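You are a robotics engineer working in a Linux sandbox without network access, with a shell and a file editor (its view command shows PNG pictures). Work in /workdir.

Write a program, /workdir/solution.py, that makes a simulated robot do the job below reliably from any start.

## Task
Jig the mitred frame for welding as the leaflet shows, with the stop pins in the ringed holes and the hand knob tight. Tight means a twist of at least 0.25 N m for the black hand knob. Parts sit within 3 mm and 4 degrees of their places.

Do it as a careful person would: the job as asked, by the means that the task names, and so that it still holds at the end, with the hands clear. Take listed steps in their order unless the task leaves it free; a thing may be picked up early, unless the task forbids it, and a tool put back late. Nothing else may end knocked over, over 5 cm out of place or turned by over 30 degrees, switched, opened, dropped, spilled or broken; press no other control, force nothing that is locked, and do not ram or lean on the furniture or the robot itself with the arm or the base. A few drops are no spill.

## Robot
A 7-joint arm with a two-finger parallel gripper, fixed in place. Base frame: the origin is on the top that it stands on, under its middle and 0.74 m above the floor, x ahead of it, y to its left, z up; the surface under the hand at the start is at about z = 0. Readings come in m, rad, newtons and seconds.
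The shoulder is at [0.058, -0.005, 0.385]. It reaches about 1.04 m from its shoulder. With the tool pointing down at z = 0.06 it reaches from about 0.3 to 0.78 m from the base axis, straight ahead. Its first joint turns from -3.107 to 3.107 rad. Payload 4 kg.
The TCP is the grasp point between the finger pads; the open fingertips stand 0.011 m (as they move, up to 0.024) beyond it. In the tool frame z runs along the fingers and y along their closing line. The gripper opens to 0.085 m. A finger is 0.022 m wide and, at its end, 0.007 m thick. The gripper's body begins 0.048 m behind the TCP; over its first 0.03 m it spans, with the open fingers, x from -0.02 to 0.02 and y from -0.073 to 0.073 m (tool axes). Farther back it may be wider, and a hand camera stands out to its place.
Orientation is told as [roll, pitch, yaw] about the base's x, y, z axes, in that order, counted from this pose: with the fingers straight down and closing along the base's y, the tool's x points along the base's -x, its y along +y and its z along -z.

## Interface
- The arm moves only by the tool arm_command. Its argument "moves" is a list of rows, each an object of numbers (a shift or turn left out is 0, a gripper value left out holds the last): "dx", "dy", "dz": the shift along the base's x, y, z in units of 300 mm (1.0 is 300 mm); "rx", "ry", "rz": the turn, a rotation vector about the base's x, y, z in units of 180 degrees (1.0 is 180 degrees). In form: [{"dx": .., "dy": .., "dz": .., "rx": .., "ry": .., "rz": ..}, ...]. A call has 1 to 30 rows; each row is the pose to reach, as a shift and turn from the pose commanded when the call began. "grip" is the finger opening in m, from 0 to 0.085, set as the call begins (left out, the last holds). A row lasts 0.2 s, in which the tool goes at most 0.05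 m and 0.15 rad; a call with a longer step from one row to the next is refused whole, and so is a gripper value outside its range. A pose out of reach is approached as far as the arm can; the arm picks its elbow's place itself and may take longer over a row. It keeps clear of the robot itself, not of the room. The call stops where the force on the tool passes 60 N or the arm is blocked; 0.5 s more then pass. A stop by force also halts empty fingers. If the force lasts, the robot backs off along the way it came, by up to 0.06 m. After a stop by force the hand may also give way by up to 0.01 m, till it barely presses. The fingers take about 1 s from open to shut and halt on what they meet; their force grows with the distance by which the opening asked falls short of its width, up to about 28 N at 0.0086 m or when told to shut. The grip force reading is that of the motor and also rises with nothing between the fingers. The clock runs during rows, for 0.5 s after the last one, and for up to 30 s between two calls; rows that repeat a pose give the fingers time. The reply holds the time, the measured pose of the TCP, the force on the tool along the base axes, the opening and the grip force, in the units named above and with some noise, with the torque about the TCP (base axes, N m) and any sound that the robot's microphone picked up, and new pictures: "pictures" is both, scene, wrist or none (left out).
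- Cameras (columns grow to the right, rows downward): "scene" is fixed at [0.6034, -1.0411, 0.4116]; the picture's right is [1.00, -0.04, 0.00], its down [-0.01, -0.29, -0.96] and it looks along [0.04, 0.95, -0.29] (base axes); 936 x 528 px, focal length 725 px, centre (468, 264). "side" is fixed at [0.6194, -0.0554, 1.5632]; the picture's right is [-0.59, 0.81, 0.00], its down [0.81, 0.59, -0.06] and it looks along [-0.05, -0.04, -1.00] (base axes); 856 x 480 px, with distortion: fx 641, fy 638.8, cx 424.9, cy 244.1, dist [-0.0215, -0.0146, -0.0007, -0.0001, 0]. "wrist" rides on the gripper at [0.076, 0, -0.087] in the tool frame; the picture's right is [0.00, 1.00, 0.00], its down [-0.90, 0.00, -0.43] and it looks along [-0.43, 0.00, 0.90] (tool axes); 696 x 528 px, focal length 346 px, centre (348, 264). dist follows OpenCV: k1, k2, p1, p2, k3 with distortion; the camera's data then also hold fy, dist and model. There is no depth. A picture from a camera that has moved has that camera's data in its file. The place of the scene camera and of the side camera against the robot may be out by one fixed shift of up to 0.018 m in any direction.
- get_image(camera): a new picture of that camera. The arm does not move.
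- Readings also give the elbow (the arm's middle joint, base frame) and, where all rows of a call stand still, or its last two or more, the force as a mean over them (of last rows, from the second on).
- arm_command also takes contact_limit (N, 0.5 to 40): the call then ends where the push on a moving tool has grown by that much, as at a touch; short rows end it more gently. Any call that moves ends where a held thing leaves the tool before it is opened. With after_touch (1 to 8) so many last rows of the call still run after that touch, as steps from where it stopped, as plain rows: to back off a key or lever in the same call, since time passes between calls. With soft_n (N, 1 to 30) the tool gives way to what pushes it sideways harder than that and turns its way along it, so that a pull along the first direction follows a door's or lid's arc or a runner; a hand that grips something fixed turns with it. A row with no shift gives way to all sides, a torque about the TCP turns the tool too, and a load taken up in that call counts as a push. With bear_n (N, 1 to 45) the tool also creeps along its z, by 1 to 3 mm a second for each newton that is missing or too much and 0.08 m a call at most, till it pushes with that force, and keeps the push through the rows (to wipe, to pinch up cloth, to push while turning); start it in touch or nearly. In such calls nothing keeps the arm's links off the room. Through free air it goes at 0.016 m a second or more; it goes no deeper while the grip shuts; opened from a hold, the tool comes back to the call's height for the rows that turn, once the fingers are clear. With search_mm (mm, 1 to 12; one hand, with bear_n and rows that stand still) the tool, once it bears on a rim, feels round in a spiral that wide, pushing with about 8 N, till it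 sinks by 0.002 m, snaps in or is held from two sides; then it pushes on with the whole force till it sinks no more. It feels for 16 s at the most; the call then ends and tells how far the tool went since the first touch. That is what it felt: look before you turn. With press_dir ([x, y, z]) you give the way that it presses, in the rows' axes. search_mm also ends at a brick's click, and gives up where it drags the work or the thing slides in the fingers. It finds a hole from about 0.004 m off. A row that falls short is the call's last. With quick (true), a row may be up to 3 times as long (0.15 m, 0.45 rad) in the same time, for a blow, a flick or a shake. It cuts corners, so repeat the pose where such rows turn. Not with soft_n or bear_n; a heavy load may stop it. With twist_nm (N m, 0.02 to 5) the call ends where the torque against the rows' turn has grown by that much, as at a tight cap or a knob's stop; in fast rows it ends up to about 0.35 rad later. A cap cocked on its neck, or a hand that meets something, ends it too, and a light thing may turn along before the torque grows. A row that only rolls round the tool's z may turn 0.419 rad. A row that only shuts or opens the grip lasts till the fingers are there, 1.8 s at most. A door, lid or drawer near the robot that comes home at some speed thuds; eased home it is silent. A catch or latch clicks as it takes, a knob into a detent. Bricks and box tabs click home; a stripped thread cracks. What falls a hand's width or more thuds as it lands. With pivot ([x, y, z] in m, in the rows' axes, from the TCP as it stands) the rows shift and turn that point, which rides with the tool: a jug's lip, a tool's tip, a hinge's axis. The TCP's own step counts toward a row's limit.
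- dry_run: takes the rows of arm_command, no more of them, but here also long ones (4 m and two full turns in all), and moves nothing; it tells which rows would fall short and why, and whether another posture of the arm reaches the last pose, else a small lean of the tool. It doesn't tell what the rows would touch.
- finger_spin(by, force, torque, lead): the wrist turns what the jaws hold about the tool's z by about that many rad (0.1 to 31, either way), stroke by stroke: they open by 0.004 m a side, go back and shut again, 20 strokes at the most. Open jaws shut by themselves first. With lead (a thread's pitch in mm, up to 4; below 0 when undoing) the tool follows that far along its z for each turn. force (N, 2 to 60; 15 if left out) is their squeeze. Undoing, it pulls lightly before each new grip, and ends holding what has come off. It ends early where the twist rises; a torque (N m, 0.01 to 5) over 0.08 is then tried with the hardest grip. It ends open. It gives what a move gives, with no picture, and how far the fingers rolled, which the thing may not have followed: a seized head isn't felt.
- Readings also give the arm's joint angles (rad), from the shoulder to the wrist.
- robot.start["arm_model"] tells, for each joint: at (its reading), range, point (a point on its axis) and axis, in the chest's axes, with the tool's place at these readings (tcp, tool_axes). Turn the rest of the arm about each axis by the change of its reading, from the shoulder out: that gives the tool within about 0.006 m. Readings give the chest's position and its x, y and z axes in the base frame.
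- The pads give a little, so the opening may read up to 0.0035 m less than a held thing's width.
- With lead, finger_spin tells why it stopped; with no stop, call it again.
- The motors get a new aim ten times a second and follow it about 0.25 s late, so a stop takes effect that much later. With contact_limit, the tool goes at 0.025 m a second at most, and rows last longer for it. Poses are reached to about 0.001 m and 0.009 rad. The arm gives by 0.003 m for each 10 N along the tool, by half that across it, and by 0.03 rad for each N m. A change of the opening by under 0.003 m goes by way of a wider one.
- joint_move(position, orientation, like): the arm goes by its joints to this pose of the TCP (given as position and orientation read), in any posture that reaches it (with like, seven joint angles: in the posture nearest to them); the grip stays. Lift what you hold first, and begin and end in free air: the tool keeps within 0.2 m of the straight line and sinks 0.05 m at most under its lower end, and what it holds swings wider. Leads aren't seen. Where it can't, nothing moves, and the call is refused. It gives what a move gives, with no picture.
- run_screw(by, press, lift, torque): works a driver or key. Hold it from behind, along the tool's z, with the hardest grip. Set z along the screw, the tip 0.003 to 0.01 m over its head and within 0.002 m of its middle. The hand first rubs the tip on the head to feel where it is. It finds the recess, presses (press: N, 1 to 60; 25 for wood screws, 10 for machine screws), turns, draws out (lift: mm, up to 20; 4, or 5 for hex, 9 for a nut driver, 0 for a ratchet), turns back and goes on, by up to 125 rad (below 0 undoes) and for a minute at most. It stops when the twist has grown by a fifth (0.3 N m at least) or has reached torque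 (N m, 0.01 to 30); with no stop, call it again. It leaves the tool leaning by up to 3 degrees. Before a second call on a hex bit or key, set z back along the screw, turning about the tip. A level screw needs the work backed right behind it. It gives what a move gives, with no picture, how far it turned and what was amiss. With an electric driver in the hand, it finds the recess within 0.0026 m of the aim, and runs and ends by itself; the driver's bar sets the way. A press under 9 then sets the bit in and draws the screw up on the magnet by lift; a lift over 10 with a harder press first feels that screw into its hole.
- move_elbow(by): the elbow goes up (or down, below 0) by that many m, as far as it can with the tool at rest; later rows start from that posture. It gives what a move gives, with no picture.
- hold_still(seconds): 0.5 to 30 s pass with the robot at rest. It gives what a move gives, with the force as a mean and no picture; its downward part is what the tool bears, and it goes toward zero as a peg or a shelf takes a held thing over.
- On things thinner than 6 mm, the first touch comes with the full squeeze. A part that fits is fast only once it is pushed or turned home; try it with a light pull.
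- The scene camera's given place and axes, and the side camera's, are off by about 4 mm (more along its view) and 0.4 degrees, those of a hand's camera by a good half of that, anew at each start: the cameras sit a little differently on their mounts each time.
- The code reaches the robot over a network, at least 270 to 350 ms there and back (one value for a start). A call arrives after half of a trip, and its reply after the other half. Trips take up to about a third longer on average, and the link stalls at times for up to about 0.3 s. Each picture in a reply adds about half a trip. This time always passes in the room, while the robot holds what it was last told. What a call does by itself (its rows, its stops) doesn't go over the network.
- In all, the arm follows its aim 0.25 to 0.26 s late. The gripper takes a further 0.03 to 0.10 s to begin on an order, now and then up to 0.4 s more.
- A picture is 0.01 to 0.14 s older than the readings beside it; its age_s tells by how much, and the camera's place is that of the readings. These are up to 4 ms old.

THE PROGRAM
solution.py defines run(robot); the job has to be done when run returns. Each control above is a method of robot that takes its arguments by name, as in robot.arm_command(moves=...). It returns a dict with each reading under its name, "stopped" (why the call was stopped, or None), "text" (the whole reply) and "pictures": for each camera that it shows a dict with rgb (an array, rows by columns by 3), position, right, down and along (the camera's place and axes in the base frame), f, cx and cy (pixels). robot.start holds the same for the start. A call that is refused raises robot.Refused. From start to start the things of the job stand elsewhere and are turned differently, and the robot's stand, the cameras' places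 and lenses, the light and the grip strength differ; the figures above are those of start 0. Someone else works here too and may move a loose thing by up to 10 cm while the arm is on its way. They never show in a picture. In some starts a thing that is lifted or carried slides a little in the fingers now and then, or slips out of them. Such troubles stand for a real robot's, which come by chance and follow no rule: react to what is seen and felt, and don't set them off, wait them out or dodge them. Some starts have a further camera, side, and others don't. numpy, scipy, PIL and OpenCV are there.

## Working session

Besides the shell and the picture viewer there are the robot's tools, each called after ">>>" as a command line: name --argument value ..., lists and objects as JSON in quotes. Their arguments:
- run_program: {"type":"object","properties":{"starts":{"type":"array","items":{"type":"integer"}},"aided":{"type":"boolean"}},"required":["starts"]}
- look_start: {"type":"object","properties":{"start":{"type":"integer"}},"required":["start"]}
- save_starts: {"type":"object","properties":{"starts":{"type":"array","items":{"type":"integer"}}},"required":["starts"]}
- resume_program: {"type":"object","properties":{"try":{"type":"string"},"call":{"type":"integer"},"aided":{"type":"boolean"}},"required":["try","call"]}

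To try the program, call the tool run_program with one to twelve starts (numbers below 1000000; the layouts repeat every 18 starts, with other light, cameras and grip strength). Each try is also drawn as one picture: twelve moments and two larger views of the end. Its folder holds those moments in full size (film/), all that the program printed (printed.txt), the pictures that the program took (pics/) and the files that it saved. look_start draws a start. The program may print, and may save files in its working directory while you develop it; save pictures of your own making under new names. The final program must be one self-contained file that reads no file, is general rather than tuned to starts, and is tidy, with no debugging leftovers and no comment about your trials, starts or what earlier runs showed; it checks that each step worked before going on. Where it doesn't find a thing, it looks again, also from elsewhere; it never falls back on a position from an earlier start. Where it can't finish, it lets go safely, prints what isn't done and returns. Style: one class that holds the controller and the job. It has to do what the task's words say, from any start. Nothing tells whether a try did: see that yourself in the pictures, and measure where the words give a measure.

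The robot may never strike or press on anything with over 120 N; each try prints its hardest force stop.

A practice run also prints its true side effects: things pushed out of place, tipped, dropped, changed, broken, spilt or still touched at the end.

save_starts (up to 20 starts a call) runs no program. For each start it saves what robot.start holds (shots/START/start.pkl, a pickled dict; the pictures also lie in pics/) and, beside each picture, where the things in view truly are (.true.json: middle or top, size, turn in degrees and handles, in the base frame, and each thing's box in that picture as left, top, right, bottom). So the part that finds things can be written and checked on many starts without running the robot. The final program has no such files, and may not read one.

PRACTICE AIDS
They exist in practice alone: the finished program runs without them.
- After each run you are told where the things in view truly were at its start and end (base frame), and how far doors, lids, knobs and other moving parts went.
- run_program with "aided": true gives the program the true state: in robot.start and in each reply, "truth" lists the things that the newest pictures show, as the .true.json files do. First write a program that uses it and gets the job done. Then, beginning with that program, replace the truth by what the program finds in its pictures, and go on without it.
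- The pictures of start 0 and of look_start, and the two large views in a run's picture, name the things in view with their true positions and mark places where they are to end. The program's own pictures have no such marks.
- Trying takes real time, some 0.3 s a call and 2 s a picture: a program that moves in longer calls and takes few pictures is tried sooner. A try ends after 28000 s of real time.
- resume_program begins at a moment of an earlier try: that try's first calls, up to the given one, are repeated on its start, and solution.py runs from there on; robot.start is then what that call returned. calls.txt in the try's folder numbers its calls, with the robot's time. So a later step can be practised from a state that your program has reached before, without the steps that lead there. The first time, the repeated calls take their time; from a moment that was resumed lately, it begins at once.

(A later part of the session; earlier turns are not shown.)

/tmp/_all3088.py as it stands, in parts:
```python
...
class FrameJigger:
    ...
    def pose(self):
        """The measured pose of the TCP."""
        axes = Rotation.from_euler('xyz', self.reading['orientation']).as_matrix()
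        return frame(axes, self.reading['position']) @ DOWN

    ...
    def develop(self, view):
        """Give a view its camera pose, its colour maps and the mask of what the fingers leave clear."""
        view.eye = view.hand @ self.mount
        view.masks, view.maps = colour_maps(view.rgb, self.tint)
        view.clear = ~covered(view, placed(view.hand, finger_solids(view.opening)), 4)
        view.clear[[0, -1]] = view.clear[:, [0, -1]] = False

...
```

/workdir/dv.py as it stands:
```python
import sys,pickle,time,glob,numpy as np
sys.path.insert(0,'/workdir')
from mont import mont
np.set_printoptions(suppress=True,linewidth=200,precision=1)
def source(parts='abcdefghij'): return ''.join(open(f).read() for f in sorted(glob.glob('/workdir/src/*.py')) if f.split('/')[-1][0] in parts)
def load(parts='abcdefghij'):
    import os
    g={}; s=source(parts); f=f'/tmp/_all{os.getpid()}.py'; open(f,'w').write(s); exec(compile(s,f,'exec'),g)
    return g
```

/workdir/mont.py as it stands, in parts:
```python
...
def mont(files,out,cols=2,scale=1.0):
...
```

View /workdir/start0/pics/000_scene.png

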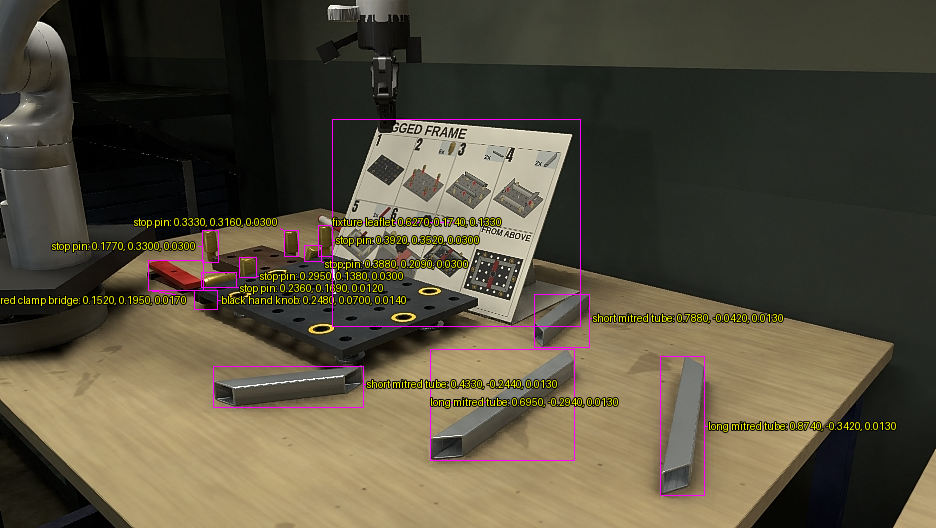

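```bash
cd /workdir; ls runs | tail -20; for d in runs/011_*; do echo == $d; ls $d | head -20; head -60 $d/dev.txt | cut -c1-220; tail -3 $d/dev.txt | cut -c1-200; done
```

```text
006_start1
007_start1
008_start1
009_start0
009_start4
009_start5
009_start7
010_start18
010_start19
010_start20
010_start21
010_start22
010_start23
010_start24
010_start25
010_start26
011_start19
011_start21
011_start22
011_start28
== runs/011_start19
calls.txt
dev.txt
film
film.png
pics
printed.txt
solution.py
views.pkl
      c24 arm_command {} ['row 20 (row 20: joint 6 at its end (1 is at the shoulder); short by 0.007 m and 0.035 ra F [-0.6, -0.3, 0.9] w 0.0
   TROUBLE the arm fell short c24
Traceback (most recent call last):
  File "solution.py", line 1327, in run
    try: _run(_Robot(robot))
         ~~~~^^^^^^^^^^^^^^^
  File "solution.py", line 1269, in run
    FrameJigger(robot).do_job()
    ~~~~~~~~~~~~~~~~~~~~~~~~~^^
  File "solution.py", line 1262, in do_job
    self.survey()
    ~~~~~~~~~~~^^
  File "solution.py", line 1301, in g
    r = f(J, *a, **k)
  File "solution.py", line 926, in survey
    views.append(self.look_at(rings, 0.29, rolls=[roll]))
                 ~~~~~~~~~~~~^^^^^^^^^^^^^^^^^^^^^^^^^^^
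  File "solution.py", line 893, in look_at
    self.sweep(stops)
    ~~~~~~~~~~^^^^^^^
  File "solution.py", line 833, in sweep
    self.drive(batch or [self.pose], **options)
    ~~~~~~~~~~^^^^^^^^^^^^^^^^^^^^^^^^^^^^^^^^^
  File "solution.py", line 836, in drive
    stopped = self.follow(poses + poses[-1:], **options)
  File "solution.py", line 766, in follow
    return self.call('arm_command', moves=self.rows(poses), **options)
           ~~~~~~~~~^^^^^^^^^^^^^^^^^^^^^^^^^^^^^^^^^^^^^^^^^^^^^^^^^^
  File "solution.py", line 754, in call
    raise Trouble('the arm fell short')
<run_path>.Trouble: the arm fell short

real 81 cpu 2 calls 24 views 10
<run_path>.Trouble: the arm fell short

real 81 cpu 2 calls 24 views 10
== runs/011_start21
calls.txt
dev.txt
film
film.png
pics
printed.txt
solution.py
views.pkl
[  75.4 c34 v14] survey 12 plate (384.6,74.3,42.5) -44.98 mount [-1.7 -2.4  1.  -5.2 -4.3  0.8] ['stand', 'plate', 'leaflet', 'wall', 'cradle'] [] lacks []
      dry: row 9 (row 9: joint 4 at its end (1 is at the shoulder); short by 0.032 m and 4.538 rad; another posture of the arm reaches the last pose)
      dry: row 9 (row 9: joint 4 at its end (1 is at the shoulder); short by 0.032 m and 4.538 rad; another posture of the arm reaches the last pose)
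      dry: row 9 (row 9: joint 4 at its end (1 is at the shoulder); short by 0.03 m and 4.363 rad; another posture of the arm reaches the last pose)
      dry: row 9 (row 9: joint 4 at its end (1 is at the shoulder); short by 0.03 m and 4.241 rad; another posture of the arm reaches the last pose)
      dry: row 9 (row 9: joint 4 at its end (1 is at the shoulder); short by 0.033 m and 4.538 rad; another posture of the arm reaches the last pose)
      dry: row 9 (row 9: joint 4 at its end (1 is at the shoulder); short by 0.03 m and 4.363 rad; another posture of the arm reaches the last pose)
      dry: row 9 (row 9: joint 4 at its end (1 is at the shoulder); short by 0.03 m and 4.241 rad; another posture of the arm reaches the last pose)
      dry: row 9 (row 9: joint 4 at its end (1 is at the shoulder); short by 0.033 m and 4.538 rad; another posture of the arm reaches the last pose)
[  75.4 c43 v14]  plan bridge lean0 roll-134 grip(-24.0,0.0,20.0) open48 slide5 goal(-382.0,50.3,-37.0) err(-1.0,-0.2,0.5) tilt 0/0 dyaw -0.1
      dry: row 8, 9, 10 (row 8: joint 5, 7 at its end (1 is at the shoulder); short by 0.003 m and 0.14 rad; another posture of the arm reaches the last pose)
[  75.4 c45 v14]  plan knob lean0 roll-14 grip(0.0,0.0,21.0) open59 slide0 goal(-382.0,135.2,-28.0) err(0.1,-1.6,0.5) tilt 0/0
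      c46 move_elbow {'by': 0.2} ['row 1'] F [-0.2, 0.6, 0.0] w 0.0
   TROUBLE the arm fell short c46
[ 106.4 c54 v16] inspect pin (350.1,301.5,30.5) moved(0.4,0.6,-0.0) q0.83 err(-0.4,0.0,0.5) tilt 0/0 known 12
[ 106.4 c55 v16]  plan pin lean0 roll1 grip(0.0,0.0,22.0) open43 slide0 goal(150.0,-0.0,10.0) err(-0.4,0.0,0.5) tilt 0/0
[ 111.9 c58 v17]  plan pin lean0 roll15 grip(0.0,0.0,22.0) open43 slide0 goal(150.0,-0.0,10.0) err(-0.4,0.0,0.5) tilt 0/0
[ 135.1 c74 v17]  picked w 0.025 T [0.01, -0.02, 0.0]
[ 140.8 c76 v18]  held (-0.2,-0.0,0.8) [-0.  -1.5  0. ] err(0.2,-0.2,-0.5) tilt 1/0
      c82 arm_command {'contact_limit': 7} stopped in row 2: the force on the tool changed by as much as was asked; the commanded pos F [-0.4, -0.2, -1.8] w 0.025
[ 151.1 c83 v18]  let go (150.6,0.8,9.8)
[ 157.3 c88 v19]  check pin BAD (3.1,2.7,-2.0) 7.3deg err(2.9,-0.0,-1.5) tilt 7/0
[ 165.7 c94 v21] inspect pin (494.9,-32.0,50.5) NOT FOUND known 11
[ 227.4 c123 v33] inspect pin (439.0,288.0,30.5) moved(0.6,0.0,-0.0) q0.91 err(-0.4,0.1,0.5) tilt 0/0 known 11
[ 227.4 c124 v33]  plan pin lean0 roll3 grip(-0.0,0.0,22.0) open43 slide0 goal(150.0,-0.0,10.0) err(-0.4,0.1,0.5) tilt 0/0
[ 232.9 c127 v34]  plan pin lean0 roll-1 grip(0.0,0.0,22.0) open43 slide0 goal(150.0,-0.0,10.0) err(-0.5,0.2,0.5) tilt 0/0
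[ 253.0 c141 v34]  picked w 0.025 T [0.0, 0.01, 0.03]
[ 258.5 c143 v35]  held (1.3,0.1,0.1) [ 0.  -0.1 -0. ] err(0.9,-0.5,0.8) tilt 2/4
   TROUBLE the pin slipped from the fingers c145
[ 279.4 c154 v37] inspect pin (493.3,-25.8,99.1) NOT FOUND known 10
[ 337.6 c182 v49] inspect pin (509.6,-91.7,24.6) moved(0.0,-0.4,-2.9) q0.66 err(-0.4,-0.1,-8.3) tilt 2/180 known 11
[ 337.6 c183 v49]  plan pin lean2 roll-0 grip(0.0,0.0,22.0) open43 slide0 goal(150.0,-0.0,10.0) err(-0.4,-0.1,-8.3) tilt 2/180
[ 343.3 c186 v50]  plan pin lean2 roll2 grip(0.0,-0.0,22.0) open43 slide0 goal(150.0,-0.0,10.0) err(-0.4,-0.1,-8.6) tilt 2/180
[ 358.1 c196 v50]  picked w 0.0249 T [0.01, -0.01, -0.02]
[ 361.0 c198 v51]  held (-9.3,0.0,-1.0) [ 0.   0.8 -0. ] err(-10.0,0.2,-7.1) tilt 2/167
      c204 arm_command {'contact_limit': 6} stopped in row 2: the force on the tool changed by as much as was asked; the commanded pos F [0.1, -0.4, -1.1] w 0.0246
      c205 arm_command {'bear_n': 10, 'search_mm': 4, 'press_dir': [0, 0, -1]} stopped in row 4: it sank and bears again, or is held from two sides; the commanded pose i F [0.5, -0.1, 0.0] w 0.0246
[ 376.2 c207 v52]  held (3.6,0.0,1.0) [ 0.  -0.9  0. ] err(-7.4,-0.2,-3.5) tilt 0/151
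      c213 arm_command {'contact_limit': 6} stopped in row 2: the force on the tool changed by as much as was asked; the commanded pos F [1.2, 1.3, -1.1] w 0.0244
      c214 arm_command {'bear_n': 10, 'search_mm': 4, 'press_dir': [0, 0, -1]} stopped in row 4: it sank and bears again, or is held from two sides; the commanded pose i F [0.9, -0.3, -0.6] w 0.0244
[ 392.6 c216 v53]  held (0.5,-0.1,0.3) [-0.  -0.4 -0. ] err(-7.5,-0.3,-4.3) tilt 0/144
      c222 arm_command {'contact_limit': 6} stopped in row 2: the force on the tool changed by as much as was asked; the commanded pos F [1.0, -0.4, -1.1] w 0.0244
      c223 arm_command {'bear_n': 10, 'search_mm': 4, 'press_dir': [0, 0, -1]} stopped in row 4: it sank and bears again, or is held from two sides; the commanded pose i F [1.4, -0.3, 1.7] w 0.0244
   TROUBLE the pin would not go down c224
[ 415.5 c227 v54]  held (1.9,0.0,0.6) [ 0.  -0.6  0. ] err(-5.2,2.5,-1.6) tilt 1/147
      c239 arm_command {'contact_limit': 7} stopped in row 1: the force on the tool changed by as much as was asked; the commanded pos F [-0.5, -0.9, 0.0] w 0.0244
[ 432.7 c240 v54]  let go (276.0,-226.4,-14.5)
[ 444.3 c248 v56] inspect pin (419.8,-280.9,28.0) moved(-14.6,9.5,-15.2) q0.96 err(-0.8,-0.5,-0.3) tilt 90/90 known 11
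[ 444.3 c249 v56]  plan pin lean45 roll5 grip(-14.8,0.0,16.8) open43 slide0 goal(100.0,100.0,10.0) err(-0.8,-0.5,-0.3) tilt 90/90
[ 451.3 c252 v57]  plan pin lean45 roll4 grip(-14.8,-0.0,16.8) open43 slide0 goal(100.0,100.0,10.0) err(-0.9,-0.4,-0.2) tilt 90/90
[ 474.2 c268 v57]  picked w 0.0242 T [-0.03, -0.02, 0.0]
[ 483.8 c271 v58]  held (-1.9,0.1,-0.4) [-0.  -4.5  0. ] err(-1.5,0.3,-2.2) tilt 4/1
      c278 arm_command {'contact_limit': 7} stopped in row 2: the force on the tool changed by as much as was asked; the commanded pos F [0.6, 0.3, -0.6] w 0.0242
      c279 arm_command {'bear_n': 10, 'search_mm': 4, 'press_dir': [0, 0, -1]} stopped in row 4: it sank and bears again, or is held from two sides; the commanded pose i F [0.0, -1.2, 0.7] w 0.0242
[ 503.8 c280 v58]  let go (97.5,99.3,8.5)
[ 511.5 c285 v59]  check pin BAD (1.8,0.3,10.0) 9.7deg err(0.5,-0.7,10.4) tilt 10/0
[ 519.8 c291 v61] inspect pin (527.5,73.3,62.4) moved(0.3,0.4,4.1) q0.35 err(0.8,-0.4,14.5) tilt 8/0 known 12
[ 519.8 c292 v61]  plan pin lean8 roll-5 grip(0.0,0.0,22.0) open43 slide0 goal(150.0,-0.0,10.0) err(0.8,-0.4,14.5) tilt 8/0
[ 525.5 c295 v62]  plan pin lean7 roll-4 grip(0.0,0.0,22.0) open43 slide0 goal(150.0,-0.0,10.0) err(0.9,0.2,16.2) tilt 7/0
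[ 539.2 c304 v62]  picked w 0.0253 T [-0.02, 0.03, -0.02]
<run_path>.Trouble: not every pin could be fitted

real 2026 cpu 50 calls 718 views 121
== runs/011_start22
calls.txt
dev.txt
film
film.png
pics
printed.txt
solution.py
views.pkl
      dry: row 8, 9 (row 8: joint 6, 7 at its end (1 is at the shoulder); short by 0.004 m and 0.157 rad; another posture of the arm reaches the last pose)
      dry: row 9, 10, 11 (row 9: joint 6, 7 at its end (1 is at the shoulder); short by 0.008 m and 0.471 rad; another posture of the arm reaches the last pose)
      dry: row 8, 9 (row 8: joint 6, 7 at its end (1 is at the shoulder); short by 0.006 m and 0.297 rad; another posture of the arm reaches the last pose)
      dry: row 8, 9, 10 (row 8: joint 6, 7 at its end (1 is at the shoulder); short by 0.01 m and 0.541 rad; another posture of the arm reaches the last pose)
      dry: row 8, 9, 10 (row 8: joint 6, 7 at its end (1 is at the shoulder); short by 0.007 m and 0.454 rad; another posture of the arm reaches the last pose)
      dry: row 8, 9 (row 8: joint 6, 7 at its end (1 is at the shoulder); short by 0.003 m and 0.192 rad; another posture of the arm reaches the last pose)
[  85.5 c42 v14] survey 12 plate (325.3,280.1,41.9) -89.99 mount [ 0.7  1.9 -1.6 -5.4 -1.9  0.7] ['stand', 'plate', 'leaflet', 'wall', 'rack', 'cradle'] [('knob', 0.54)] lacks []
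[  85.5 c43 v14]  plan bridge lean0 roll17 grip(-12.0,0.0,20.0) open48 slide0 goal(-279.9,-235.2,-37.0) err(0.4,-0.4,-0.1) tilt 0/0 dyaw -0.0
[  85.5 c44 v14]  plan knob lean0 roll-7 grip(0.0,0.0,21.0) open59 slide0 goal(-129.9,-205.2,-28.0) err(-0.2,-0.9,-0.1) tilt 0/0
      c45 move_elbow {'by': 0.2} ['row 1'] F [-0.6, -0.2, 0.2] w 0.0
   TROUBLE the arm fell short c45
[ 110.3 c53 v16] inspect pin (280.7,485.8,29.9) moved(-0.4,0.5,-0.0) q0.85 err(0.3,0.2,-0.1) tilt 0/0 known 12
[ 110.3 c54 v16]  plan pin lean0 roll-5 grip(0.0,0.0,22.0) open43 slide0 goal(-100.0,100.0,10.0) err(0.3,0.2,-0.1) tilt 0/0
[ 117.1 c57 v17]  plan pin lean0 roll-3 grip(0.0,0.0,22.0) open43 slide0 goal(-100.0,100.0,10.0) err(0.5,0.2,-0.1) tilt 0/0
[ 134.4 c69 v17]  picked w 0.025 T [0.01, -0.02, 0.03]
[ 138.3 c71 v18]  held (-0.4,0.1,0.5) [ 0.  -1.2  0. ] err(0.2,0.3,-0.2) tilt 2/0
      c77 arm_command {'contact_limit': 7} stopped in row 2: the force on the tool changed by as much as was asked; the commanded pos F [0.1, -1.2, 0.2] w 0.025
[ 148.6 c78 v18]  let go (-100.1,99.2,9.8)
[ 154.7 c83 v19]  check pin BAD (-2.4,2.1,-0.3) 10.3deg err(2.4,2.6,-0.4) tilt 10/0
      c84 move_elbow {'by': 0.2} ['row 1'] F [-0.4, 0.2, 0.2] w 0.0371
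   TROUBLE the arm fell short c84
[ 167.5 c92 v21] inspect pin (427.4,382.6,51.6) NOT FOUND known 11
[ 222.5 c120 v33] inspect pin (229.3,468.3,29.9) moved(-0.2,0.9,-2.0) q0.92 err(1.1,0.2,-2.2) tilt 1/0 known 11
[ 222.5 c121 v33]  plan pin lean1 roll15 grip(0.0,-0.0,38.0) open43 slide0 goal(-100.0,100.0,10.0) err(1.1,0.2,-2.2) tilt 1/0
[ 227.1 c124 v34]  plan pin lean1 roll17 grip(-0.0,0.0,29.0) open43 slide0 goal(-100.0,100.0,10.0) err(0.7,0.0,-1.9) tilt 1/0
[ 239.5 c132 v34]  picked w 0.0249 T [0.03, 0.01, 0.0]
[ 244.0 c134 v35]  held (-0.3,0.1,-0.2) [ 0.   0.2 -0. ] err(0.3,-1.1,-1.0) tilt 2/5
   TROUBLE the pin slipped from the fingers c135
[ 257.8 c144 v37] inspect pin (421.7,387.9,96.6) moved(120.9,83.0,-84.4) q0.80 err(0.6,-0.1,-0.8) tilt 90/90 known 11
[ 257.8 c144 v37]  plan pin None err(0.6,-0.1,-0.8) tilt 90/90
[ 267.2 c150 v39] inspect pin (474.7,442.6,29.9) moved(-0.1,-0.5,-0.0) q0.97 err(0.6,0.1,-0.1) tilt 0/0 known 11
[ 267.2 c151 v39]  plan pin lean0 roll-16 grip(0.0,0.0,22.0) open43 slide0 goal(-100.0,100.0,10.0) err(0.6,0.1,-0.1) tilt 0/0
[ 272.1 c154 v40]  plan pin lean0 roll-14 grip(-0.0,-0.0,22.0) open43 slide0 goal(-100.0,100.0,10.0) err(0.5,0.1,-0.1) tilt 0/0
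[ 284.3 c162 v40]  picked w 0.0244 T [-0.01, 0.0, 0.01]
[ 287.4 c164 v41]  held (-2.8,-0.0,-1.0) [-0.   1.2  0. ] err(-2.3,-2.7,0.2) tilt 2/23
      c170 arm_command {'contact_limit': 6} stopped in row 2: the force on the tool changed by as much as was asked; the commanded pos F [0.6, 0.1, -0.7] w 0.0244
[ 314.6 c173 v42]  held (-2.8,-0.0,-1.0) [-0.   1.2 -0. ] err(-8.7,-8.7,-9.3) tilt 2/14
      c179 arm_command {'contact_limit': 6} stopped in row 2: the force on the tool changed by as much as was asked; the commanded pos F [0.5, 1.1, -1.0] w 0.0244
      c180 arm_command {'bear_n': 10, 'search_mm': 4, 'press_dir': [0, 0, -1]} stopped in row 4: it sank and bears again, or is held from two sides; the commanded pose i F [-1.1, 0.4, 0.7] w 0.0244
[ 340.4 c182 v43]  held (0.0,0.0,0.0) [ 0.  0. -0.] err(-10.7,-9.9,-8.3) tilt 3/2
      c188 arm_command {'contact_limit': 6} stopped in row 2: the force on the tool changed by as much as was asked; the commanded pos F [-0.1, 0.5, -1.9] w 0.0244
   TROUBLE the pin would not go down c190
[ 369.5 c193 v44]  held (8.0,0.1,-2.0) [-0.   6.4  0. ] err(-1.5,-6.2,-6.9) tilt 7/2
[ 379.3 c200 v44]  let go (-220.0,-175.9,-17.9)
[ 390.7 c208 v46] inspect pin (149.3,500.0,24.0) moved(1.8,4.5,5.9) q0.90 err(0.1,-0.4,-0.1) tilt 2/0 known 11
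[ 390.7 c209 v46]  plan pin lean2 roll-6 grip(0.0,-0.0,22.0) open43 slide0 goal(-100.0,100.0,10.0) err(0.1,-0.4,-0.1) tilt 2/0
[ 395.6 c212 v47]  plan pin lean2 roll7 grip(0.0,-0.0,22.0) open43 slide0 goal(-100.0,100.0,10.0) err(0.3,-0.1,-0.1) tilt 2/0
[ 413.4 c224 v47]  picked w 0.0248 T [-0.01, 0.02, -0.03]
[ 418.5 c226 v48]  held (-0.1,0.1,0.3) [ 0.  -1.3  0. ] err(-0.5,-0.4,0.2) tilt 3/3
   TROUBLE the pin slipped from the fingers c228
[ 434.5 c237 v50] inspect pin (423.2,387.6,98.4) moved(53.1,6.1,-86.2) q0.88 err(0.3,0.7,-0.8) tilt 90/90 known 11
[ 434.5 c237 v50]  plan pin None err(0.3,0.7,-0.8) tilt 90/90
[ 444.3 c243 v52] inspect pin (491.2,234.0,29.9) moved(-0.4,-0.3,0.0) q0.91 err(-0.2,-0.3,-0.1) tilt 0/0 known 11
[ 444.3 c244 v52]  plan pin lean0 roll-3 grip(0.0,0.0,22.0) open43 slide0 goal(-100.0,100.0,10.0) err(-0.2,-0.3,-0.1) tilt 0/0
[ 448.5 c247 v53]  plan pin lean0 roll-3 grip(0.0,-0.0,22.0) open43 slide0 goal(-100.0,100.0,10.0) err(-0.2,-0.2,-0.1) tilt 0/0
[ 462.1 c256 v53]  picked w 0.0249 T [0.03, -0.02, 0.02]
[ 466.0 c258 v54]  held (-0.5,-0.1,0.8) [ 0.  -2.6 -0. ] err(0.1,0.4,-0.7) tilt 3/5
   TROUBLE the pin slipped from the fingers c260
[ 482.1 c269 v56] inspect pin (429.2,379.8,99.1) moved(-63.5,-29.6,-67.4) q0.45 err(0.7,-2.9,-23.3) tilt 1/90 known 12
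[ 482.1 c270 v56]  plan pin lean35 roll-85 grip(12.0,0.0,38.2) open43 slide0 goal(150.0,0.0,10.0) err(0.7,-2.9,-23.3) tilt 1/90
<run_path>.Trouble: not every pin could be fitted

real 1923 cpu 57 calls 662 views 115
== runs/011_start28
calls.txt
dev.txt
film
film.png
pics
printed.txt
solution.py
views.pkl
[  75.5 c34 v14] survey 12 plate (325.3,279.8,41.6) -90.01 mount [ 0.9 -0.7  3.8 -0.5 -3.3 -3.5] ['stand', 'plate', 'leaflet', 'wall', 'rack', 'cradle'] [] lacks []
[  75.5 c35 v14]  plan bridge lean0 roll17 grip(-12.0,0.0,20.0) open48 slide0 goal(-280.2,-235.3,-37.0) err(0.3,-0.6,-0.4) tilt 0/0 dyaw 0.2
[  75.5 c36 v14]  plan knob lean7 roll4 grip(-1.7,0.0,20.9) open59 slide0 goal(-310.2,-205.3,-28.0) err(-0.2,-1.1,-0.4) tilt 0/0
      c37 move_elbow {'by': 0.2} ['row 1'] F [0.3, -0.5, -0.2] w 0.0
   TROUBLE the arm fell short c37
[ 102.9 c45 v16] inspect pin (389.2,478.2,29.6) moved(-0.0,0.3,0.0) q0.87 err(0.1,-0.5,-0.4) tilt 0/0 known 12
[ 102.9 c46 v16]  plan pin lean0 roll16 grip(0.0,0.0,22.0) open43 slide0 goal(-100.0,100.0,10.0) err(0.1,-0.5,-0.4) tilt 0/0
[ 110.6 c49 v17]  plan pin lean0 roll29 grip(0.0,-0.0,22.0) open43 slide0 goal(-100.0,100.0,10.0) err(0.3,-0.4,-0.4) tilt 0/0
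[ 128.8 c61 v17]  picked w 0.025 T [-0.04, 0.03, 0.01]
[ 133.3 c63 v18]  held (0.2,0.2,0.4) [ 0. -1.  0.] err(0.0,-0.5,-1.2) tilt 1/1
      c69 arm_command {'contact_limit': 7} stopped in row 2: the force on the tool changed by as much as was asked; the commanded pos F [1.3, 0.1, -2.3] w 0.025
[ 144.0 c70 v18]  let go (-98.9,99.4,9.7)
[ 150.2 c75 v19]  check pin BAD (-2.2,2.6,-1.7) 9.4deg err(2.9,3.0,-2.1) tilt 9/0
      c76 move_elbow {'by': 0.2} ['row 1'] F [-0.9, -0.2, 0.2] w 0.0367
   TROUBLE the arm fell short c76
[ 163.2 c84 v21] inspect pin (427.9,382.0,49.9) NOT FOUND known 11
[ 219.1 c112 v33] inspect pin (235.5,494.4,29.6) moved(0.2,-0.5,-2.5) q0.89 err(0.7,-0.2,-2.9) tilt 3/0 known 11
[ 219.1 c113 v33]  plan pin lean3 roll5 grip(-0.0,-0.0,22.0) open43 slide0 goal(-100.0,100.0,10.0) err(0.7,-0.2,-2.9) tilt 3/0
[ 224.1 c116 v34]  plan pin lean0 roll3 grip(0.0,-0.0,22.0) open43 slide0 goal(-100.0,100.0,10.0) err(0.6,-0.0,-0.4) tilt 0/0
[ 236.6 c124 v34]  picked w 0.0248 T [0.01, -0.01, -0.01]
[ 240.7 c126 v35]  held (0.2,0.1,0.4) [ 0.  -1.4  0. ] err(-0.3,-0.1,-0.4) tilt 3/2
   TROUBLE the pin slipped from the fingers c128
      c130 arm_command {'contact_limit': 6} stopped in row 1: the held thing left the tool; the commanded pose is now the measured one F [-0.8, 0.7, 0.3] w 0.0395
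[ 255.9 c137 v37] inspect pin (423.5,388.7,97.4) moved(140.1,104.3,-85.6) q0.87 err(0.6,0.1,-1.1) tilt 90/90 known 11
[ 255.9 c138 v37]  plan pin lean45 roll-92 grip(14.8,-0.0,26.8) open43 slide0 goal(150.0,0.0,10.0) err(0.6,0.1,-1.1) tilt 90/90
[ 263.6 c141 v38]  plan pin lean45 roll-92 grip(14.8,0.0,26.8) open43 slide0 goal(150.0,0.0,10.0) err(0.5,-0.6,-1.1) tilt 90/90
[ 280.1 c152 v38]  picked w 0.0245 T [-0.01, 0.02, -0.02]
[ 290.2 c155 v39]  held (-0.7,0.3,0.8) [-0.  -1.4  0. ] err(-1.4,-0.5,-0.3) tilt 2/0
      c160 arm_command {'contact_limit': 7} stopped in row 2: the force on the tool changed by as much as was asked; the commanded pos F [1.1, 0.2, -0.5] w 0.0245
[ 299.3 c161 v39]  let go (151.1,-1.1,10.0)
[ 307.5 c166 v40]  check pin BAD (-1.8,2.6,-2.1) 7.9deg err(2.9,2.6,-2.5) tilt 8/0
[ 316.0 c172 v42] inspect pin (327.9,131.6,49.5) moved(-1.5,1.2,1.2) q0.39 err(1.4,3.8,-1.3) tilt 9/0 known 11
[ 316.0 c173 v42]  plan pin lean2 roll46 grip(1.2,-0.0,21.9) open43 slide0 goal(-100.0,-100.0,10.0) err(1.4,3.8,-1.3) tilt 9/0
[ 320.4 c176 v43]  plan pin lean3 roll46 grip(1.2,-0.0,21.9) open43 slide0 goal(-100.0,-100.0,10.0) err(1.3,4.2,-1.6) tilt 10/0
[ 331.6 c183 v43]  picked w 0.0246 T [0.01, 0.01, -0.01]
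[ 336.8 c185 v44]  held (-6.0,0.0,2.1) [-0.  -5.2 -0. ] err(-1.2,-2.1,-3.2) tilt 5/9
      c194 arm_command {'contact_limit': 7} stopped in row 2: the force on the tool changed by as much as was asked; the commanded pos F [-0.2, 0.2, 0.5] w 0.0246
[ 351.2 c195 v44]  let go (-99.2,-100.3,7.5)
[ 357.7 c200 v45]  check pin BAD (-3.7,1.7,-1.0) 7.4deg err(1.0,3.5,-1.4) tilt 7/0
[ 366.5 c206 v47] inspect pin (227.0,383.5,50.6) NOT FOUND known 10
[ 422.6 c234 v59] inspect pin (316.3,528.3,28.2) moved(-0.0,-0.7,1.4) q0.93 err(0.2,-0.3,-0.4) tilt 0/0 known 10
[ 422.6 c235 v59]  plan pin lean0 roll-5 grip(-0.0,0.0,22.0) open43 slide0 goal(-100.0,100.0,10.0) err(0.2,-0.3,-0.4) tilt 0/0
[ 427.7 c238 v60]  plan pin lean0 roll5 grip(0.0,-0.0,22.0) open43 slide0 goal(-100.0,100.0,10.0) err(0.5,0.0,-0.4) tilt 0/0
[ 444.5 c249 v60]  picked w 0.0249 T [0.0, 0.03, 0.01]
[ 448.6 c251 v61]  held (1.6,0.1,-1.0) [ 0.   3.2 -0. ] err(1.1,-0.1,0.3) tilt 4/8
      c254 arm_command {} stopped in row 2: the arm was blocked; the commanded pose is now the measured one F [-0.9, 2.4, -1.6] w 0.0248
      c257 arm_command {'contact_limit': 6} stopped in row 1: the force on the tool changed by as much as was asked; the commanded pos F [-1.3, 1.8, -0.3] w 0.0248
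      c258 arm_command {'bear_n': 10, 'search_mm': 4, 'press_dir': [0, 0, -1]} stopped in row 4: it sank and bears again, or is held from two sides; the commanded pose i F [-0.9, 1.2, 0.3] w 0.0244
[ 467.3 c260 v62]  held (1.8,0.1,-0.9) [ 0.   4.7 -0. ] err(0.7,0.3,1.5) tilt 5/10
      c266 arm_command {'contact_limit': 6} stopped in row 1: the force on the tool changed by as much as was asked; the commanded pos F [1.5, -1.7, 0.8] w 0.0245
[ 486.5 c269 v63]  held (-1.3,0.0,-0.8) [-0.   1.1  0. ] err(-0.5,-0.6,-0.1) tilt 2/39
      c275 arm_command {'contact_limit': 6} stopped in row 1: the force on the tool changed by as much as was asked; the commanded pos F [-0.4, 0.2, -1.6] w 0.0245
   TROUBLE the pin would not go down c277
[ 521.6 c280 v64]  held (0.0,0.0,0.0) [-0. -0. -0.] err(-1.2,-4.7,-8.2) tilt 1/28
[ 534.7 c290 v64]  let go (-220.6,-175.3,-17.9)
[ 546.4 c298 v66] inspect pin (150.0,500.4,23.7) moved(-7.9,-27.2,-11.8) q0.97 err(0.2,0.2,-1.1) tilt 90/90 known 10
[ 546.4 c298 v66]  plan pin None err(0.2,0.2,-1.1) tilt 90/90
[ 557.0 c304 v68] inspect pin (181.3,699.1,29.6) moved(-0.7,0.3,-0.0) q0.84 err(-0.4,-0.6,-0.4) tilt 0/0 known 10
[ 557.0 c305 v68]  plan pin lean0 roll-2 grip(-0.0,-0.0,22.0) open43 slide0 goal(-100.0,100.0,10.0) err(-0.4,-0.6,-0.4) tilt 0/0
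[ 561.8 c308 v69]  plan pin lean5 roll-2 grip(-1.2,-0.0,21.9) open43 slide0 goal(-100.0,100.0,10.0) err(-0.3,-0.7,-2.5) tilt 2/0
<run_path>.Trouble: not every pin could be fitted

real 1824 cpu 45 calls 671 views 118
```

```bash
cd /workdir; cat devlib.py; cat truth.py; cat mont.py; ls tmp | head -100
```

```text
import numpy as np, cv2, time
from scipy.spatial.transform import Rotation as Rot
R0=np.diag([-1.,1,-1])
CAMP=np.array([0.076,0,-0.087]); CAMR=np.array([[0,1,0],[-0.9021,0,-0.4316],[-0.4316,0,0.9021]]).T
def unit(v): v=np.array(v,float); return v/np.linalg.norm(v)
def Rz(a): return Rot.from_rotvec([0,0,a]).as_matrix()
def down(yaw): return Rz(yaw)@R0
def pose_of(r): return np.array(r['position']), Rot.from_euler('xyz',r['orientation']).as_matrix()@R0
class Dev:
    def __init__(s,robot):
        s.robot=robot; s.r=robot.start; s.p,s.R=pose_of(s.r)
    def rows(s,p,R,step=0.045,ang=0.14):
        d=np.array(p)-s.p; rv=Rot.from_matrix(R@s.R.T).as_rotvec()
        n=max(1,int(np.ceil(max(np.linalg.norm(d)/step,np.linalg.norm(rv)/ang))))
        return d,rv,n
    def row(s,d,rv): return dict(zip(('dx','dy','dz','rx','ry','rz'),[float(x) for x in np.r_[d/0.3,rv/np.pi]]))
    def go(s,p,R=None,step=0.045,ang=0.14,hold=0,**kw):
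        R=s.R if R is None else R
        while True:
            d,rv,n=s.rows(p,R,step,ang); m=min(n,30-hold)
            rows=[s.row(d*i/n,rv*i/n) for i in range(1,m+1)]; rows+=rows[-1:]*hold
            k=dict(kw)
            if m<n: k.pop('pictures',None)
            s.r=s.robot.arm_command(moves=rows,**k)
            s.p=s.p+d*m/n; s.R=Rot.from_rotvec(rv*m/n).as_matrix()@s.R
            if s.r['stopped']:
                s.p,s.R=pose_of(s.r); return s.r
            if m==n: return s.r
    def campose(s,c,target,up=None):
        z=unit(np.array(target)-c)
        up=np.array([0,0,1.]) if up is None else np.array(up,float)
        x=unit(np.cross(z,up)); y=np.cross(z,x)
        return np.c_[x,y,z]
    def look(s,c,target,imgdown):
        c=np.array(c,float); z=unit(np.array(target)-c); y=np.array(imgdown,float); y=unit(y-z*(y@z)); x=np.cross(y,z)
        R=np.c_[x,y,z]@CAMR.T
        return c-R@CAMP,R
    def err(s):
        p,R=pose_of(s.r); return ((p-s.p)*1000).round(1), (Rot.from_matrix(R@s.R.T).as_rotvec()*1000).round(1)

import pickle
class Log:
    """Wraps the robot and keeps every reply."""
    def __init__(s,robot):
        s._r=robot; s.start=robot.start; s.Refused=robot.Refused; s.items=[('start',{},robot.start)]
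    def __getattr__(s,n):
        f=getattr(s._r,n)
        def g(**kw):
            r=f(**kw); s.items.append((n,kw,r)); return r
        return g
    def save(s): pickle.dump(s.items,open('log.pkl','wb'))
def rpy(R): return [float(x) for x in Rot.from_matrix(R@R0.T).as_euler('xyz')]
def proj(p,X):
    X=np.asarray(X,float); C=np.c_[p['right'],p['down'],p['along']]; c=(X-p['position'])@C
    return np.stack([p['cx']+p['f']*c[...,0]/c[...,2],p['cy']+p['f']*c[...,1]/c[...,2]],-1)
def corr(p,d):
    C=np.c_[p['right'],p['down'],p['along']]; q=dict(p); q['position']=p['position']+C@d[:3]; C=C@Rot.from_rotvec(d[3:]).as_matrix()
    q['right'],q['down'],q['along']=C.T; return q
def back(p,uv,z):
    uv=np.asarray(uv,float); C=np.c_[p['right'],p['down'],p['along']]
    d=np.stack([(uv[...,0]-p['cx'])/p['f'],(uv[...,1]-p['cy'])/p['f'],np.ones(uv.shape[:-1])],-1)@C.T
    return p['position']+d*((z-p['position'][2])/d[...,2])[...,None]
def rect(pic,o,ex,ey,xr,yr,res=0.0002,grid=10,gamma=0.7):
    a=np.arange(xr[0]/1000,xr[1]/1000,res); b=np.arange(yr[1]/1000,yr[0]/1000,-res)
    A,B=np.meshgrid(a,b); X=np.array(o)+A[...,None]*np.array(ex)+B[...,None]*np.array(ey)
    uv=proj(pic,X).astype(np.float32)
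    im=cv2.remap(pic['rgb'][...,::-1].copy(),uv[...,0],uv[...,1],cv2.INTER_CUBIC)
    im=(255*(im/255.)**gamma).astype(np.uint8)
    for v in range(-(-xr[0]//grid)*grid,xr[1],grid):
        x=int(round((v-xr[0])/1000/res)); im[::4,x]=(0,255,0); cv2.putText(im,str(v),(x-10,12),0,0.4,(255,0,255),1)
    for v in range(-(-yr[0]//grid)*grid,yr[1],grid):
        y=min(im.shape[0]-1,int(round((yr[1]-v)/1000/res))); im[y,::4]=(0,255,0); cv2.putText(im,str(v),(0,y),0,0.4,(255,0,255),1)
    return im
def _rz(a):
    c,s=np.cos(a),np.sin(a); o=np.zeros_like(a); return np.stack([c,-s,o,s,c,o,o,o,o+1],-1).reshape(a.shape+(3,3))
def _ry(a):
    c,s=np.cos(a),np.sin(a); o=np.zeros_like(a); return np.stack([c,o,s,o,o+1,o,-s,o,c],-1).reshape(a.shape+(3,3))
SH=np.array([0.06,0,0.385]); L1,L2,L3=0.4212,0.3144,0.3095
LIM=np.array([[-3.05433, 3.05433], [-2.19911, 2.19911], [-3.05433, 3.05433], [0.03491, 2.53073], [-3.05433, 3.05433], [-2.04204, 2.04204], [-3.05433, 3.05433]])
def wrap(a): return (a+np.pi)%(2*np.pi)-np.pi
def ik(p,R,psi):
    psi=np.atleast_1d(np.array(psi,float)); w=np.array(p)-L3*R[:,2]-SH; d=np.linalg.norm(w)
    if d>L1+L2-0.002: return np.zeros((0,7))
    u=w/d; a=(L1**2-L2**2+d*d)/(2*d); h=np.sqrt(L1**2-a*a); up=unit(np.array([0,0,1])-u*u[2]); side=np.cross(up,u)
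    e=a*u+h*(np.cos(psi)[:,None]*up+np.sin(psi)[:,None]*side)
    q1=np.arctan2(e[:,1],e[:,0]); q2=np.arccos(e[:,2]/L1); A=_rz(q1)@_ry(q2)
    f=np.einsum('nji,nj->ni',A,w-e); q3=-np.arctan2(f[:,1],f[:,0]); q4=np.arccos(np.clip(f[:,2]/L2,-1,1))
    M=np.swapaxes(A@_rz(-q3)@_ry(q4),1,2)@R@np.diag([-1.,-1,1])
    q5=-np.arctan2(M[:,1,2],M[:,0,2]); q6=np.arccos(np.clip(M[:,2,2],-1,1)); q7=-np.arctan2(M[:,2,1],-M[:,2,0])
    return np.r_[np.c_[q1,q2,q3,q4,q5,q6,q7],np.c_[q1,q2,q3,q4,wrap(q5+np.pi),-q6,wrap(q7+np.pi)]]
def margin(q): return np.minimum(q-LIM[:,0],LIM[:,1]-q).min(-1)
class Dev2(Dev):
    def sync(s): s.p,s.R=pose_of(s.r)
    def go(s,p,R=None,**kw):
        r=Dev.go(s,p,R,**kw)
        for k in r:
            if k.startswith('out of'): print('SHORT',r[k]); s.sync()
        return r
    def jm(s,p,R,psis=np.radians(np.arange(-60,61,10))):
        q=ik(p,R,psis); c=np.minimum(margin(q),0.5)-0.1*np.abs(np.r_[psis,psis])-0.02*np.abs(q-s.r['joint angles']).sum(1); q=q[np.argmax(c)]
        t=s.r['time_s']
        s.r=s.robot.joint_move(position=[float(x) for x in p],orientation=rpy(R),like=[float(x) for x in q]); s.p,s.R=np.array(p,float),R
        print('jm',round(s.r['time_s']-t,1),s.err(),q.round(2),s.r['joint angles'],s.r['stopped'])
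    def show(s,tag=''):
        r=s.r; print(tag,r['time_s'],*s.err(),'F',r['contact_force'],'T',r['ft_torque'],'w',r['width'],r['finger_force'],{k:str(v)[:150] for k,v in r.items() if k not in ('text','time_s','position','orientation','contact_force','ft_torque','width','finger_force','elbow','truth','pictures','arm_model','stopped') and not k.startswith(('joint','chest'))})
def settle(d,p,R,tol=0.0004,n=5,verbose=False):
    p=np.array(p,float)
    for i in range(n):
        pm,Rm=pose_of(d.r); e=p-pm; er=Rot.from_matrix(R@Rm.T).as_rotvec()
        if verbose: print('  settle',(e*1000).round(1),(er*1000).round(1))
        if np.linalg.norm(e)<tol and np.linalg.norm(er)<0.005: return
        d.go(d.p+e,Rot.from_rotvec(er).as_matrix()@d.R,hold=1)
import json,glob,numpy as np
def things(s):
    out=[]
    for f in sorted(glob.glob(f'/workdir/shots/{s}/pics/*.true.json')):
        for t in json.load(open(f))['things']:
            if not any(o['name']==t['name'] and o['centre']==t['centre'] for o in out): out.append(t)
    return sorted(out,key=lambda t:t['name'])
if __name__=='__main__':
  for s in range(18):
    print('--',s)
    d={}
    for t in things(s):
        c=t['centre']
        d.setdefault(t['name'],[]).append(f"({c[0]:.2f},{c[1]:.2f},{c[2]:.3f} r{np.hypot(*c[:2]):.2f}"+(f" y{t['yaw']:.0f}" if 'pin' not in t['name'] and 'knob' not in t['name'] else '')+(f" T{t['tilt']}" if t['tilt'] else '')+")")
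    print(' | '.join(k.split()[-1 if 'tube' not in k else 0]+':'+''.join(v) for k,v in d.items()))
import sys,cv2,numpy as np
def mont(files,out,cols=2,scale=1.0):
    ims=[cv2.imread(f) if isinstance(f,str) else f for f in files]
    ims=[cv2.resize(i,None,fx=scale,fy=scale,interpolation=cv2.INTER_AREA if scale<1 else cv2.INTER_CUBIC) for i in ims]
    h=max(i.shape[0] for i in ims); w=max(i.shape[1] for i in ims); rows=-(-len(ims)//cols)
    c=np.zeros((rows*h,cols*w,3),np.uint8)
    for k,i in enumerate(ims):
        y,x=k//cols*h,k%cols*w; c[y:y+i.shape[0],x:x+i.shape[1]]=i
        if isinstance(files[k],str): cv2.putText(c,files[k].split('/')[-1][:-4],(x+4,y+16),0,0.5,(0,255,255),1)
    cv2.imwrite(out,c)
if __name__=='__main__':
    mont(sys.argv[3:],'/workdir/tmp/m.jpg',int(sys.argv[1]),float(sys.argv[2]))
c1.py
c2.py
c3.py
c4.py
cal1.pkl
m.jpg
m2.jpg
m_scene_0.jpg
m_scene_1.jpg
m_scene_2.jpg
m_side_0.jpg
m_side_1.jpg
m_side_2.jpg
m_wrist_0.jpg
m_wrist_1.jpg
m_wrist_2.jpg
p1.py
p2.py
p3.py
p4.py
v1.py
v2.py
v3.py
v4.py
v5.py
v6.py
v7.py
v8.py
world18.pkl
world19.pkl
world20.pkl
world21.pkl
world22.pkl
world23.pkl
world24.pkl
world25.pkl
world26.pkl
```

```bash
cd /workdir; cat > tmp/vw.py <<'E'
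import sys,pickle,glob,cv2,numpy as np
sys.path.insert(0,'/workdir')
import dv
from types import SimpleNamespace
def stream(run):
    f=open(f'/workdir/runs/{run}/views.pkl','rb'); out=[]
    while True:
        try: out.append(pickle.load(f))
        except EOFError: return out
def state(G,item):
    J=G['FrameJigger'].__new__(G['FrameJigger']); vars(J).update(item[4]); J.reading=item[6]; return J
def view(G,run,item,J=None):
    v=SimpleNamespace(**item[2]); v.rgb=cv2.imread(f'/workdir/runs/{run}/pics/{item[1]:03d}_wrist.png')[...,::-1].copy()
    (J or state(G,item)).develop(v); return v
E
python3 - <<'E'
import sys; sys.path.insert(0,'tmp')
from vw import *
np.set_printoptions(precision=2)
for r in ('011_start19','011_start21'):
    for it in stream(r)[:22]: print(it[0],it[1],it[6]['joint angles'],it[6]['elbow'],it[6]['position'])
E
head -30 runs/011_start21/calls.txt | cut -c1-150; ls runs/011_start21/pics | head -20
```

```text
1 4 [0.817, 0.019, -0.293, 1.948, -0.002, 1.173, 0.003] [0.0685, 0.001, 0.8072] [0.1887, 0.2653, 0.3749]
2 6 [0.527, 0.016, -0.03, 1.948, 0.002, 1.182, -0.002] [0.0691, -0.0012, 0.8056] [0.3105, 0.1566, 0.3756]
3 8 [0.234, 0.003, 0.236, 1.963, 0.002, 1.173, 0.002] [0.0648, -0.0045, 0.8063] [0.3556, 0.0006, 0.3749]
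4 10 [-0.063, 0.0, 0.51, 1.97, -0.002, 1.176, 0.012] [0.0622, -0.0032, 0.8051] [0.309, -0.1561, 0.3739]
5 12 [-0.344, -0.014, 0.773, 1.972, 0.016, 1.178, -0.003] [0.0568, -0.0064, 0.8067] [0.1899, -0.2651, 0.3765]
6 14 [-0.59, 0.22, 0.634, 2.049, -0.499, 0.346, 0.473] [0.1338, -0.059, 0.7974] [0.2843, -0.4553, 0.3488]
7 16 [-0.147, 0.202, 0.494, 2.056, -0.391, 0.314, 0.38] [0.1465, -0.0194, 0.7982] [0.4887, -0.2696, 0.3499]
8 18 [0.258, 0.194, 0.307, 2.046, -0.237, 0.316, 0.232] [0.1413, 0.0132, 0.7963] [0.5651, 0.0003, 0.3499]
9 20 [0.689, 0.192, 0.162, 2.042, -0.141, 0.307, 0.133] [0.1237, 0.0441, 0.7985] [0.489, 0.2679, 0.3505]
10 22 [1.101, 0.201, -0.016, 2.035, 0.019, 0.3, -0.01] [0.1011, 0.0714, 0.7957] [0.2827, 0.4562, 0.3496]
1 4 [1.059, 0.014, -0.054, 1.953, 0.003, 1.175, 0.002] [0.0674, 0.003, 0.8052] [0.1896, 0.2653, 0.375]
2 6 [0.757, 0.007, 0.206, 1.958, -0.003, 1.176, 0.003] [0.0665, -0.002, 0.8051] [0.31, 0.1572, 0.375]
3 8 [0.454, -0.003, 0.464, 1.969, -0.003, 1.176, 0.012] [0.0646, -0.0054, 0.8059] [0.3541, 0.0001, 0.3755]
4 10 [0.154, -0.009, 0.721, 1.976, 0.005, 1.168, 0.009] [0.0628, -0.009, 0.808] [0.311, -0.1565, 0.374]
5 12 [-0.14, -0.019, 0.983, 1.972, 0.017, 1.18, -0.002] [0.0558, -0.0101, 0.8045] [0.1899, -0.2655, 0.3763]
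6 14 [-0.433, 0.25, 0.838, 2.056, -0.661, 0.377, 0.63] [0.1553, -0.0535, 0.791] [0.2826, -0.4559, 0.3469]
7 16 [0.009, 0.208, 0.675, 2.051, -0.48, 0.349, 0.466] [0.1523, -0.007, 0.7949] [0.4893, -0.2679, 0.3537]
8 18 [0.384, 0.201, 0.478, 2.054, -0.419, 0.325, 0.417] [0.1444, 0.0259, 0.7975] [0.565, -0.0038, 0.349]
9 20 [0.862, 0.202, 0.353, 2.039, -0.262, 0.318, 0.243] [0.122, 0.0606, 0.7963] [0.4894, 0.2718, 0.3497]
10 22 [1.248, 0.195, 0.15, 2.049, -0.115, 0.288, 0.105] [0.0932, 0.0813, 0.7979] [0.2806, 0.4565, 0.3487]
11 25 [0.485, 0.314, 0.297, 2.143, -0.133, 0.702, 2.306] [0.1803, 0.0573, 0.7857] [0.3801, 0.0809, 0.2343]
12 28 [0.752, 0.363, 0.658, 2.126, -0.325, 0.75, 1.133] [0.1736, 0.0969, 0.7766] [0.389, 0.0815, 0.2361]
13 31 [1.667, 0.497, 1.353, 2.435, -0.524, 0.44, -0.496] [0.0505, 0.2071, 0.7517] [0.3386, 0.102, 0.2248]
14 34 [0.639, 0.447, 1.246, 2.452, -1.066, 0.894, -0.527] [0.2156, 0.107, 0.761] [0.348, 0.0126, 0.2199]
15 51 [1.065, 0.675, 0.325, 1.953, -0.379, 0.569, -1.25] [0.1925, 0.2274, 0.7126] [0.3395, 0.3133, 0.1367]
16 54 [1.176, 0.843, 0.274, 1.611, -0.009, 0.983, -0.939] [0.1854, 0.2915, 0.6641] [0.3353, 0.3346, 0.1357]
17 57 [0.738, 0.735, -0.086, 1.951, 0.12, 0.464, -0.079] [0.2736, 0.1854, 0.6975] [0.3503, 0.3013, 0.1066]
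18 76 [-0.073, 0.724, 0.014, 1.911, -0.023, 0.506, 0.108] [0.3385, -0.027, 0.6989] [0.4901, -0.0333, 0.1153]
19 88 [-0.052, 0.667, 0.037, 1.969, -0.04, 0.508, 0.047] [0.3192, -0.0195, 0.7166] [0.4708, -0.0326, 0.131]
20 91 [-0.045, 0.621, 0.042, 1.918, -0.038, 0.604, 0.038] [0.305, -0.0204, 0.7263] [0.4818, -0.0312, 0.158]
21 94 [-0.578, 0.595, -0.309, 2.211, -0.599, 0.215, 0.051] [0.2529, -0.1344, 0.7359] [0.4556, -0.0468, 0.1536]
22 98 [-0.808, 0.003, 0.321, 1.963, -0.003, 1.173, 0.01] [0.0595, -0.0069, 0.8055] [0.189, -0.266, 0.3749]
1 1.5 s arm_command
2 8.8 s joint_move
3 10.1 s arm_command
4 11.2 s arm_command
5 13.8 s arm_command
6 14.8 s arm_command
7 17.4 s arm_command
8 18.5 s arm_command
9 21.1 s arm_command
10 22.1 s arm_command
11 24.7 s arm_command
12 25.8 s arm_command
13 28.6 s arm_command
14 29.6 s arm_command
15 32.9 s arm_command
16 33.9 s arm_command
17 37.2 s arm_command
18 38.2 s arm_command
19 41.4 s arm_command
20 42.5 s arm_command
21 45.7 s arm_command
22 46.7 s arm_command
23 48.8 s dry_run
24 54.8 s arm_command
25 55.9 s arm_command
26 56.4 s dry_run
27 61.1 s arm_command
28 62.1 s arm_command
29 62.7 s dry_run
30 67.9 s arm_command
000_scene.json
000_scene.png
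000_side.json
000_side.png
000_wrist.json
000_wrist.png
005_wrist.json
005_wrist.png
007_wrist.json
007_wrist.png
010_wrist.json
010_wrist.png
013_wrist.json
013_wrist.png
015_wrist.json
015_wrist.png
018_wrist.json
018_wrist.png
020_wrist.json
020_wrist.png
```

```bash
cd /workdir; python3 - <<'E'
s=open('tmp/vw.py').read()
s=s.replace("cv2.imread(f'/workdir/runs/{run}/pics/{item[1]:03d}_wrist.png')","cv2.imread(sorted(glob.glob(f'/workdir/runs/{run}/pics/*_wrist.png'),key=lambda f:int(f.split('/')[-1].split('_')[0]))[item[0]])")
open('tmp/vw.py','w').write(s)
E
ls runs/011_start21/pics/*_wrist.png | wc -l
python3 - <<'E'
import sys; sys.path.insert(0,'/workdir/tmp')
from vw import *
from mont import mont
G=dv.load(); globals().update(G)
ims=[]
for r in ('011_start21','011_start22','011_start28'):
    for it in stream(r):
        J=state(G,it)
        if J.held and len(ims)<36:
            v=view(G,r,it,J)
            T=[t for t in it[5] if 'pin' in t['name']]
            p=(J.pose@J.hold)[:3,3]
            t=min(T,key=lambda t:np.linalg.norm(t['centre']-p))
            if len(ims)<2: print(t)
            im=v.rgb[250:528,248:448,::-1].copy()
            cv2.putText(im,f"{r[-2:]} v{it[0]} T{t['tilt']} w{v.opening*1000:.1f}",(2,12),0,0.42,(0,255,0),1)
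            ims.append(im)
mont(ims,'tmp/m.jpg',9,0.9)
E
```

```text
122
{'name': 'stop pin', 'centre': [0.49, -0.033, 0.093], 'size': [0.025, 0.025, 0.06], 'yaw': 3.0, 'tilt': 0, 'foot_top_z': [0.063, 0.123]}
{'name': 'stop pin', 'centre': [0.495, -0.018, 0.095], 'size': [0.025, 0.025, 0.06], 'yaw': 144.0, 'tilt': 4, 'foot_top_z': [0.064, 0.126]}
```

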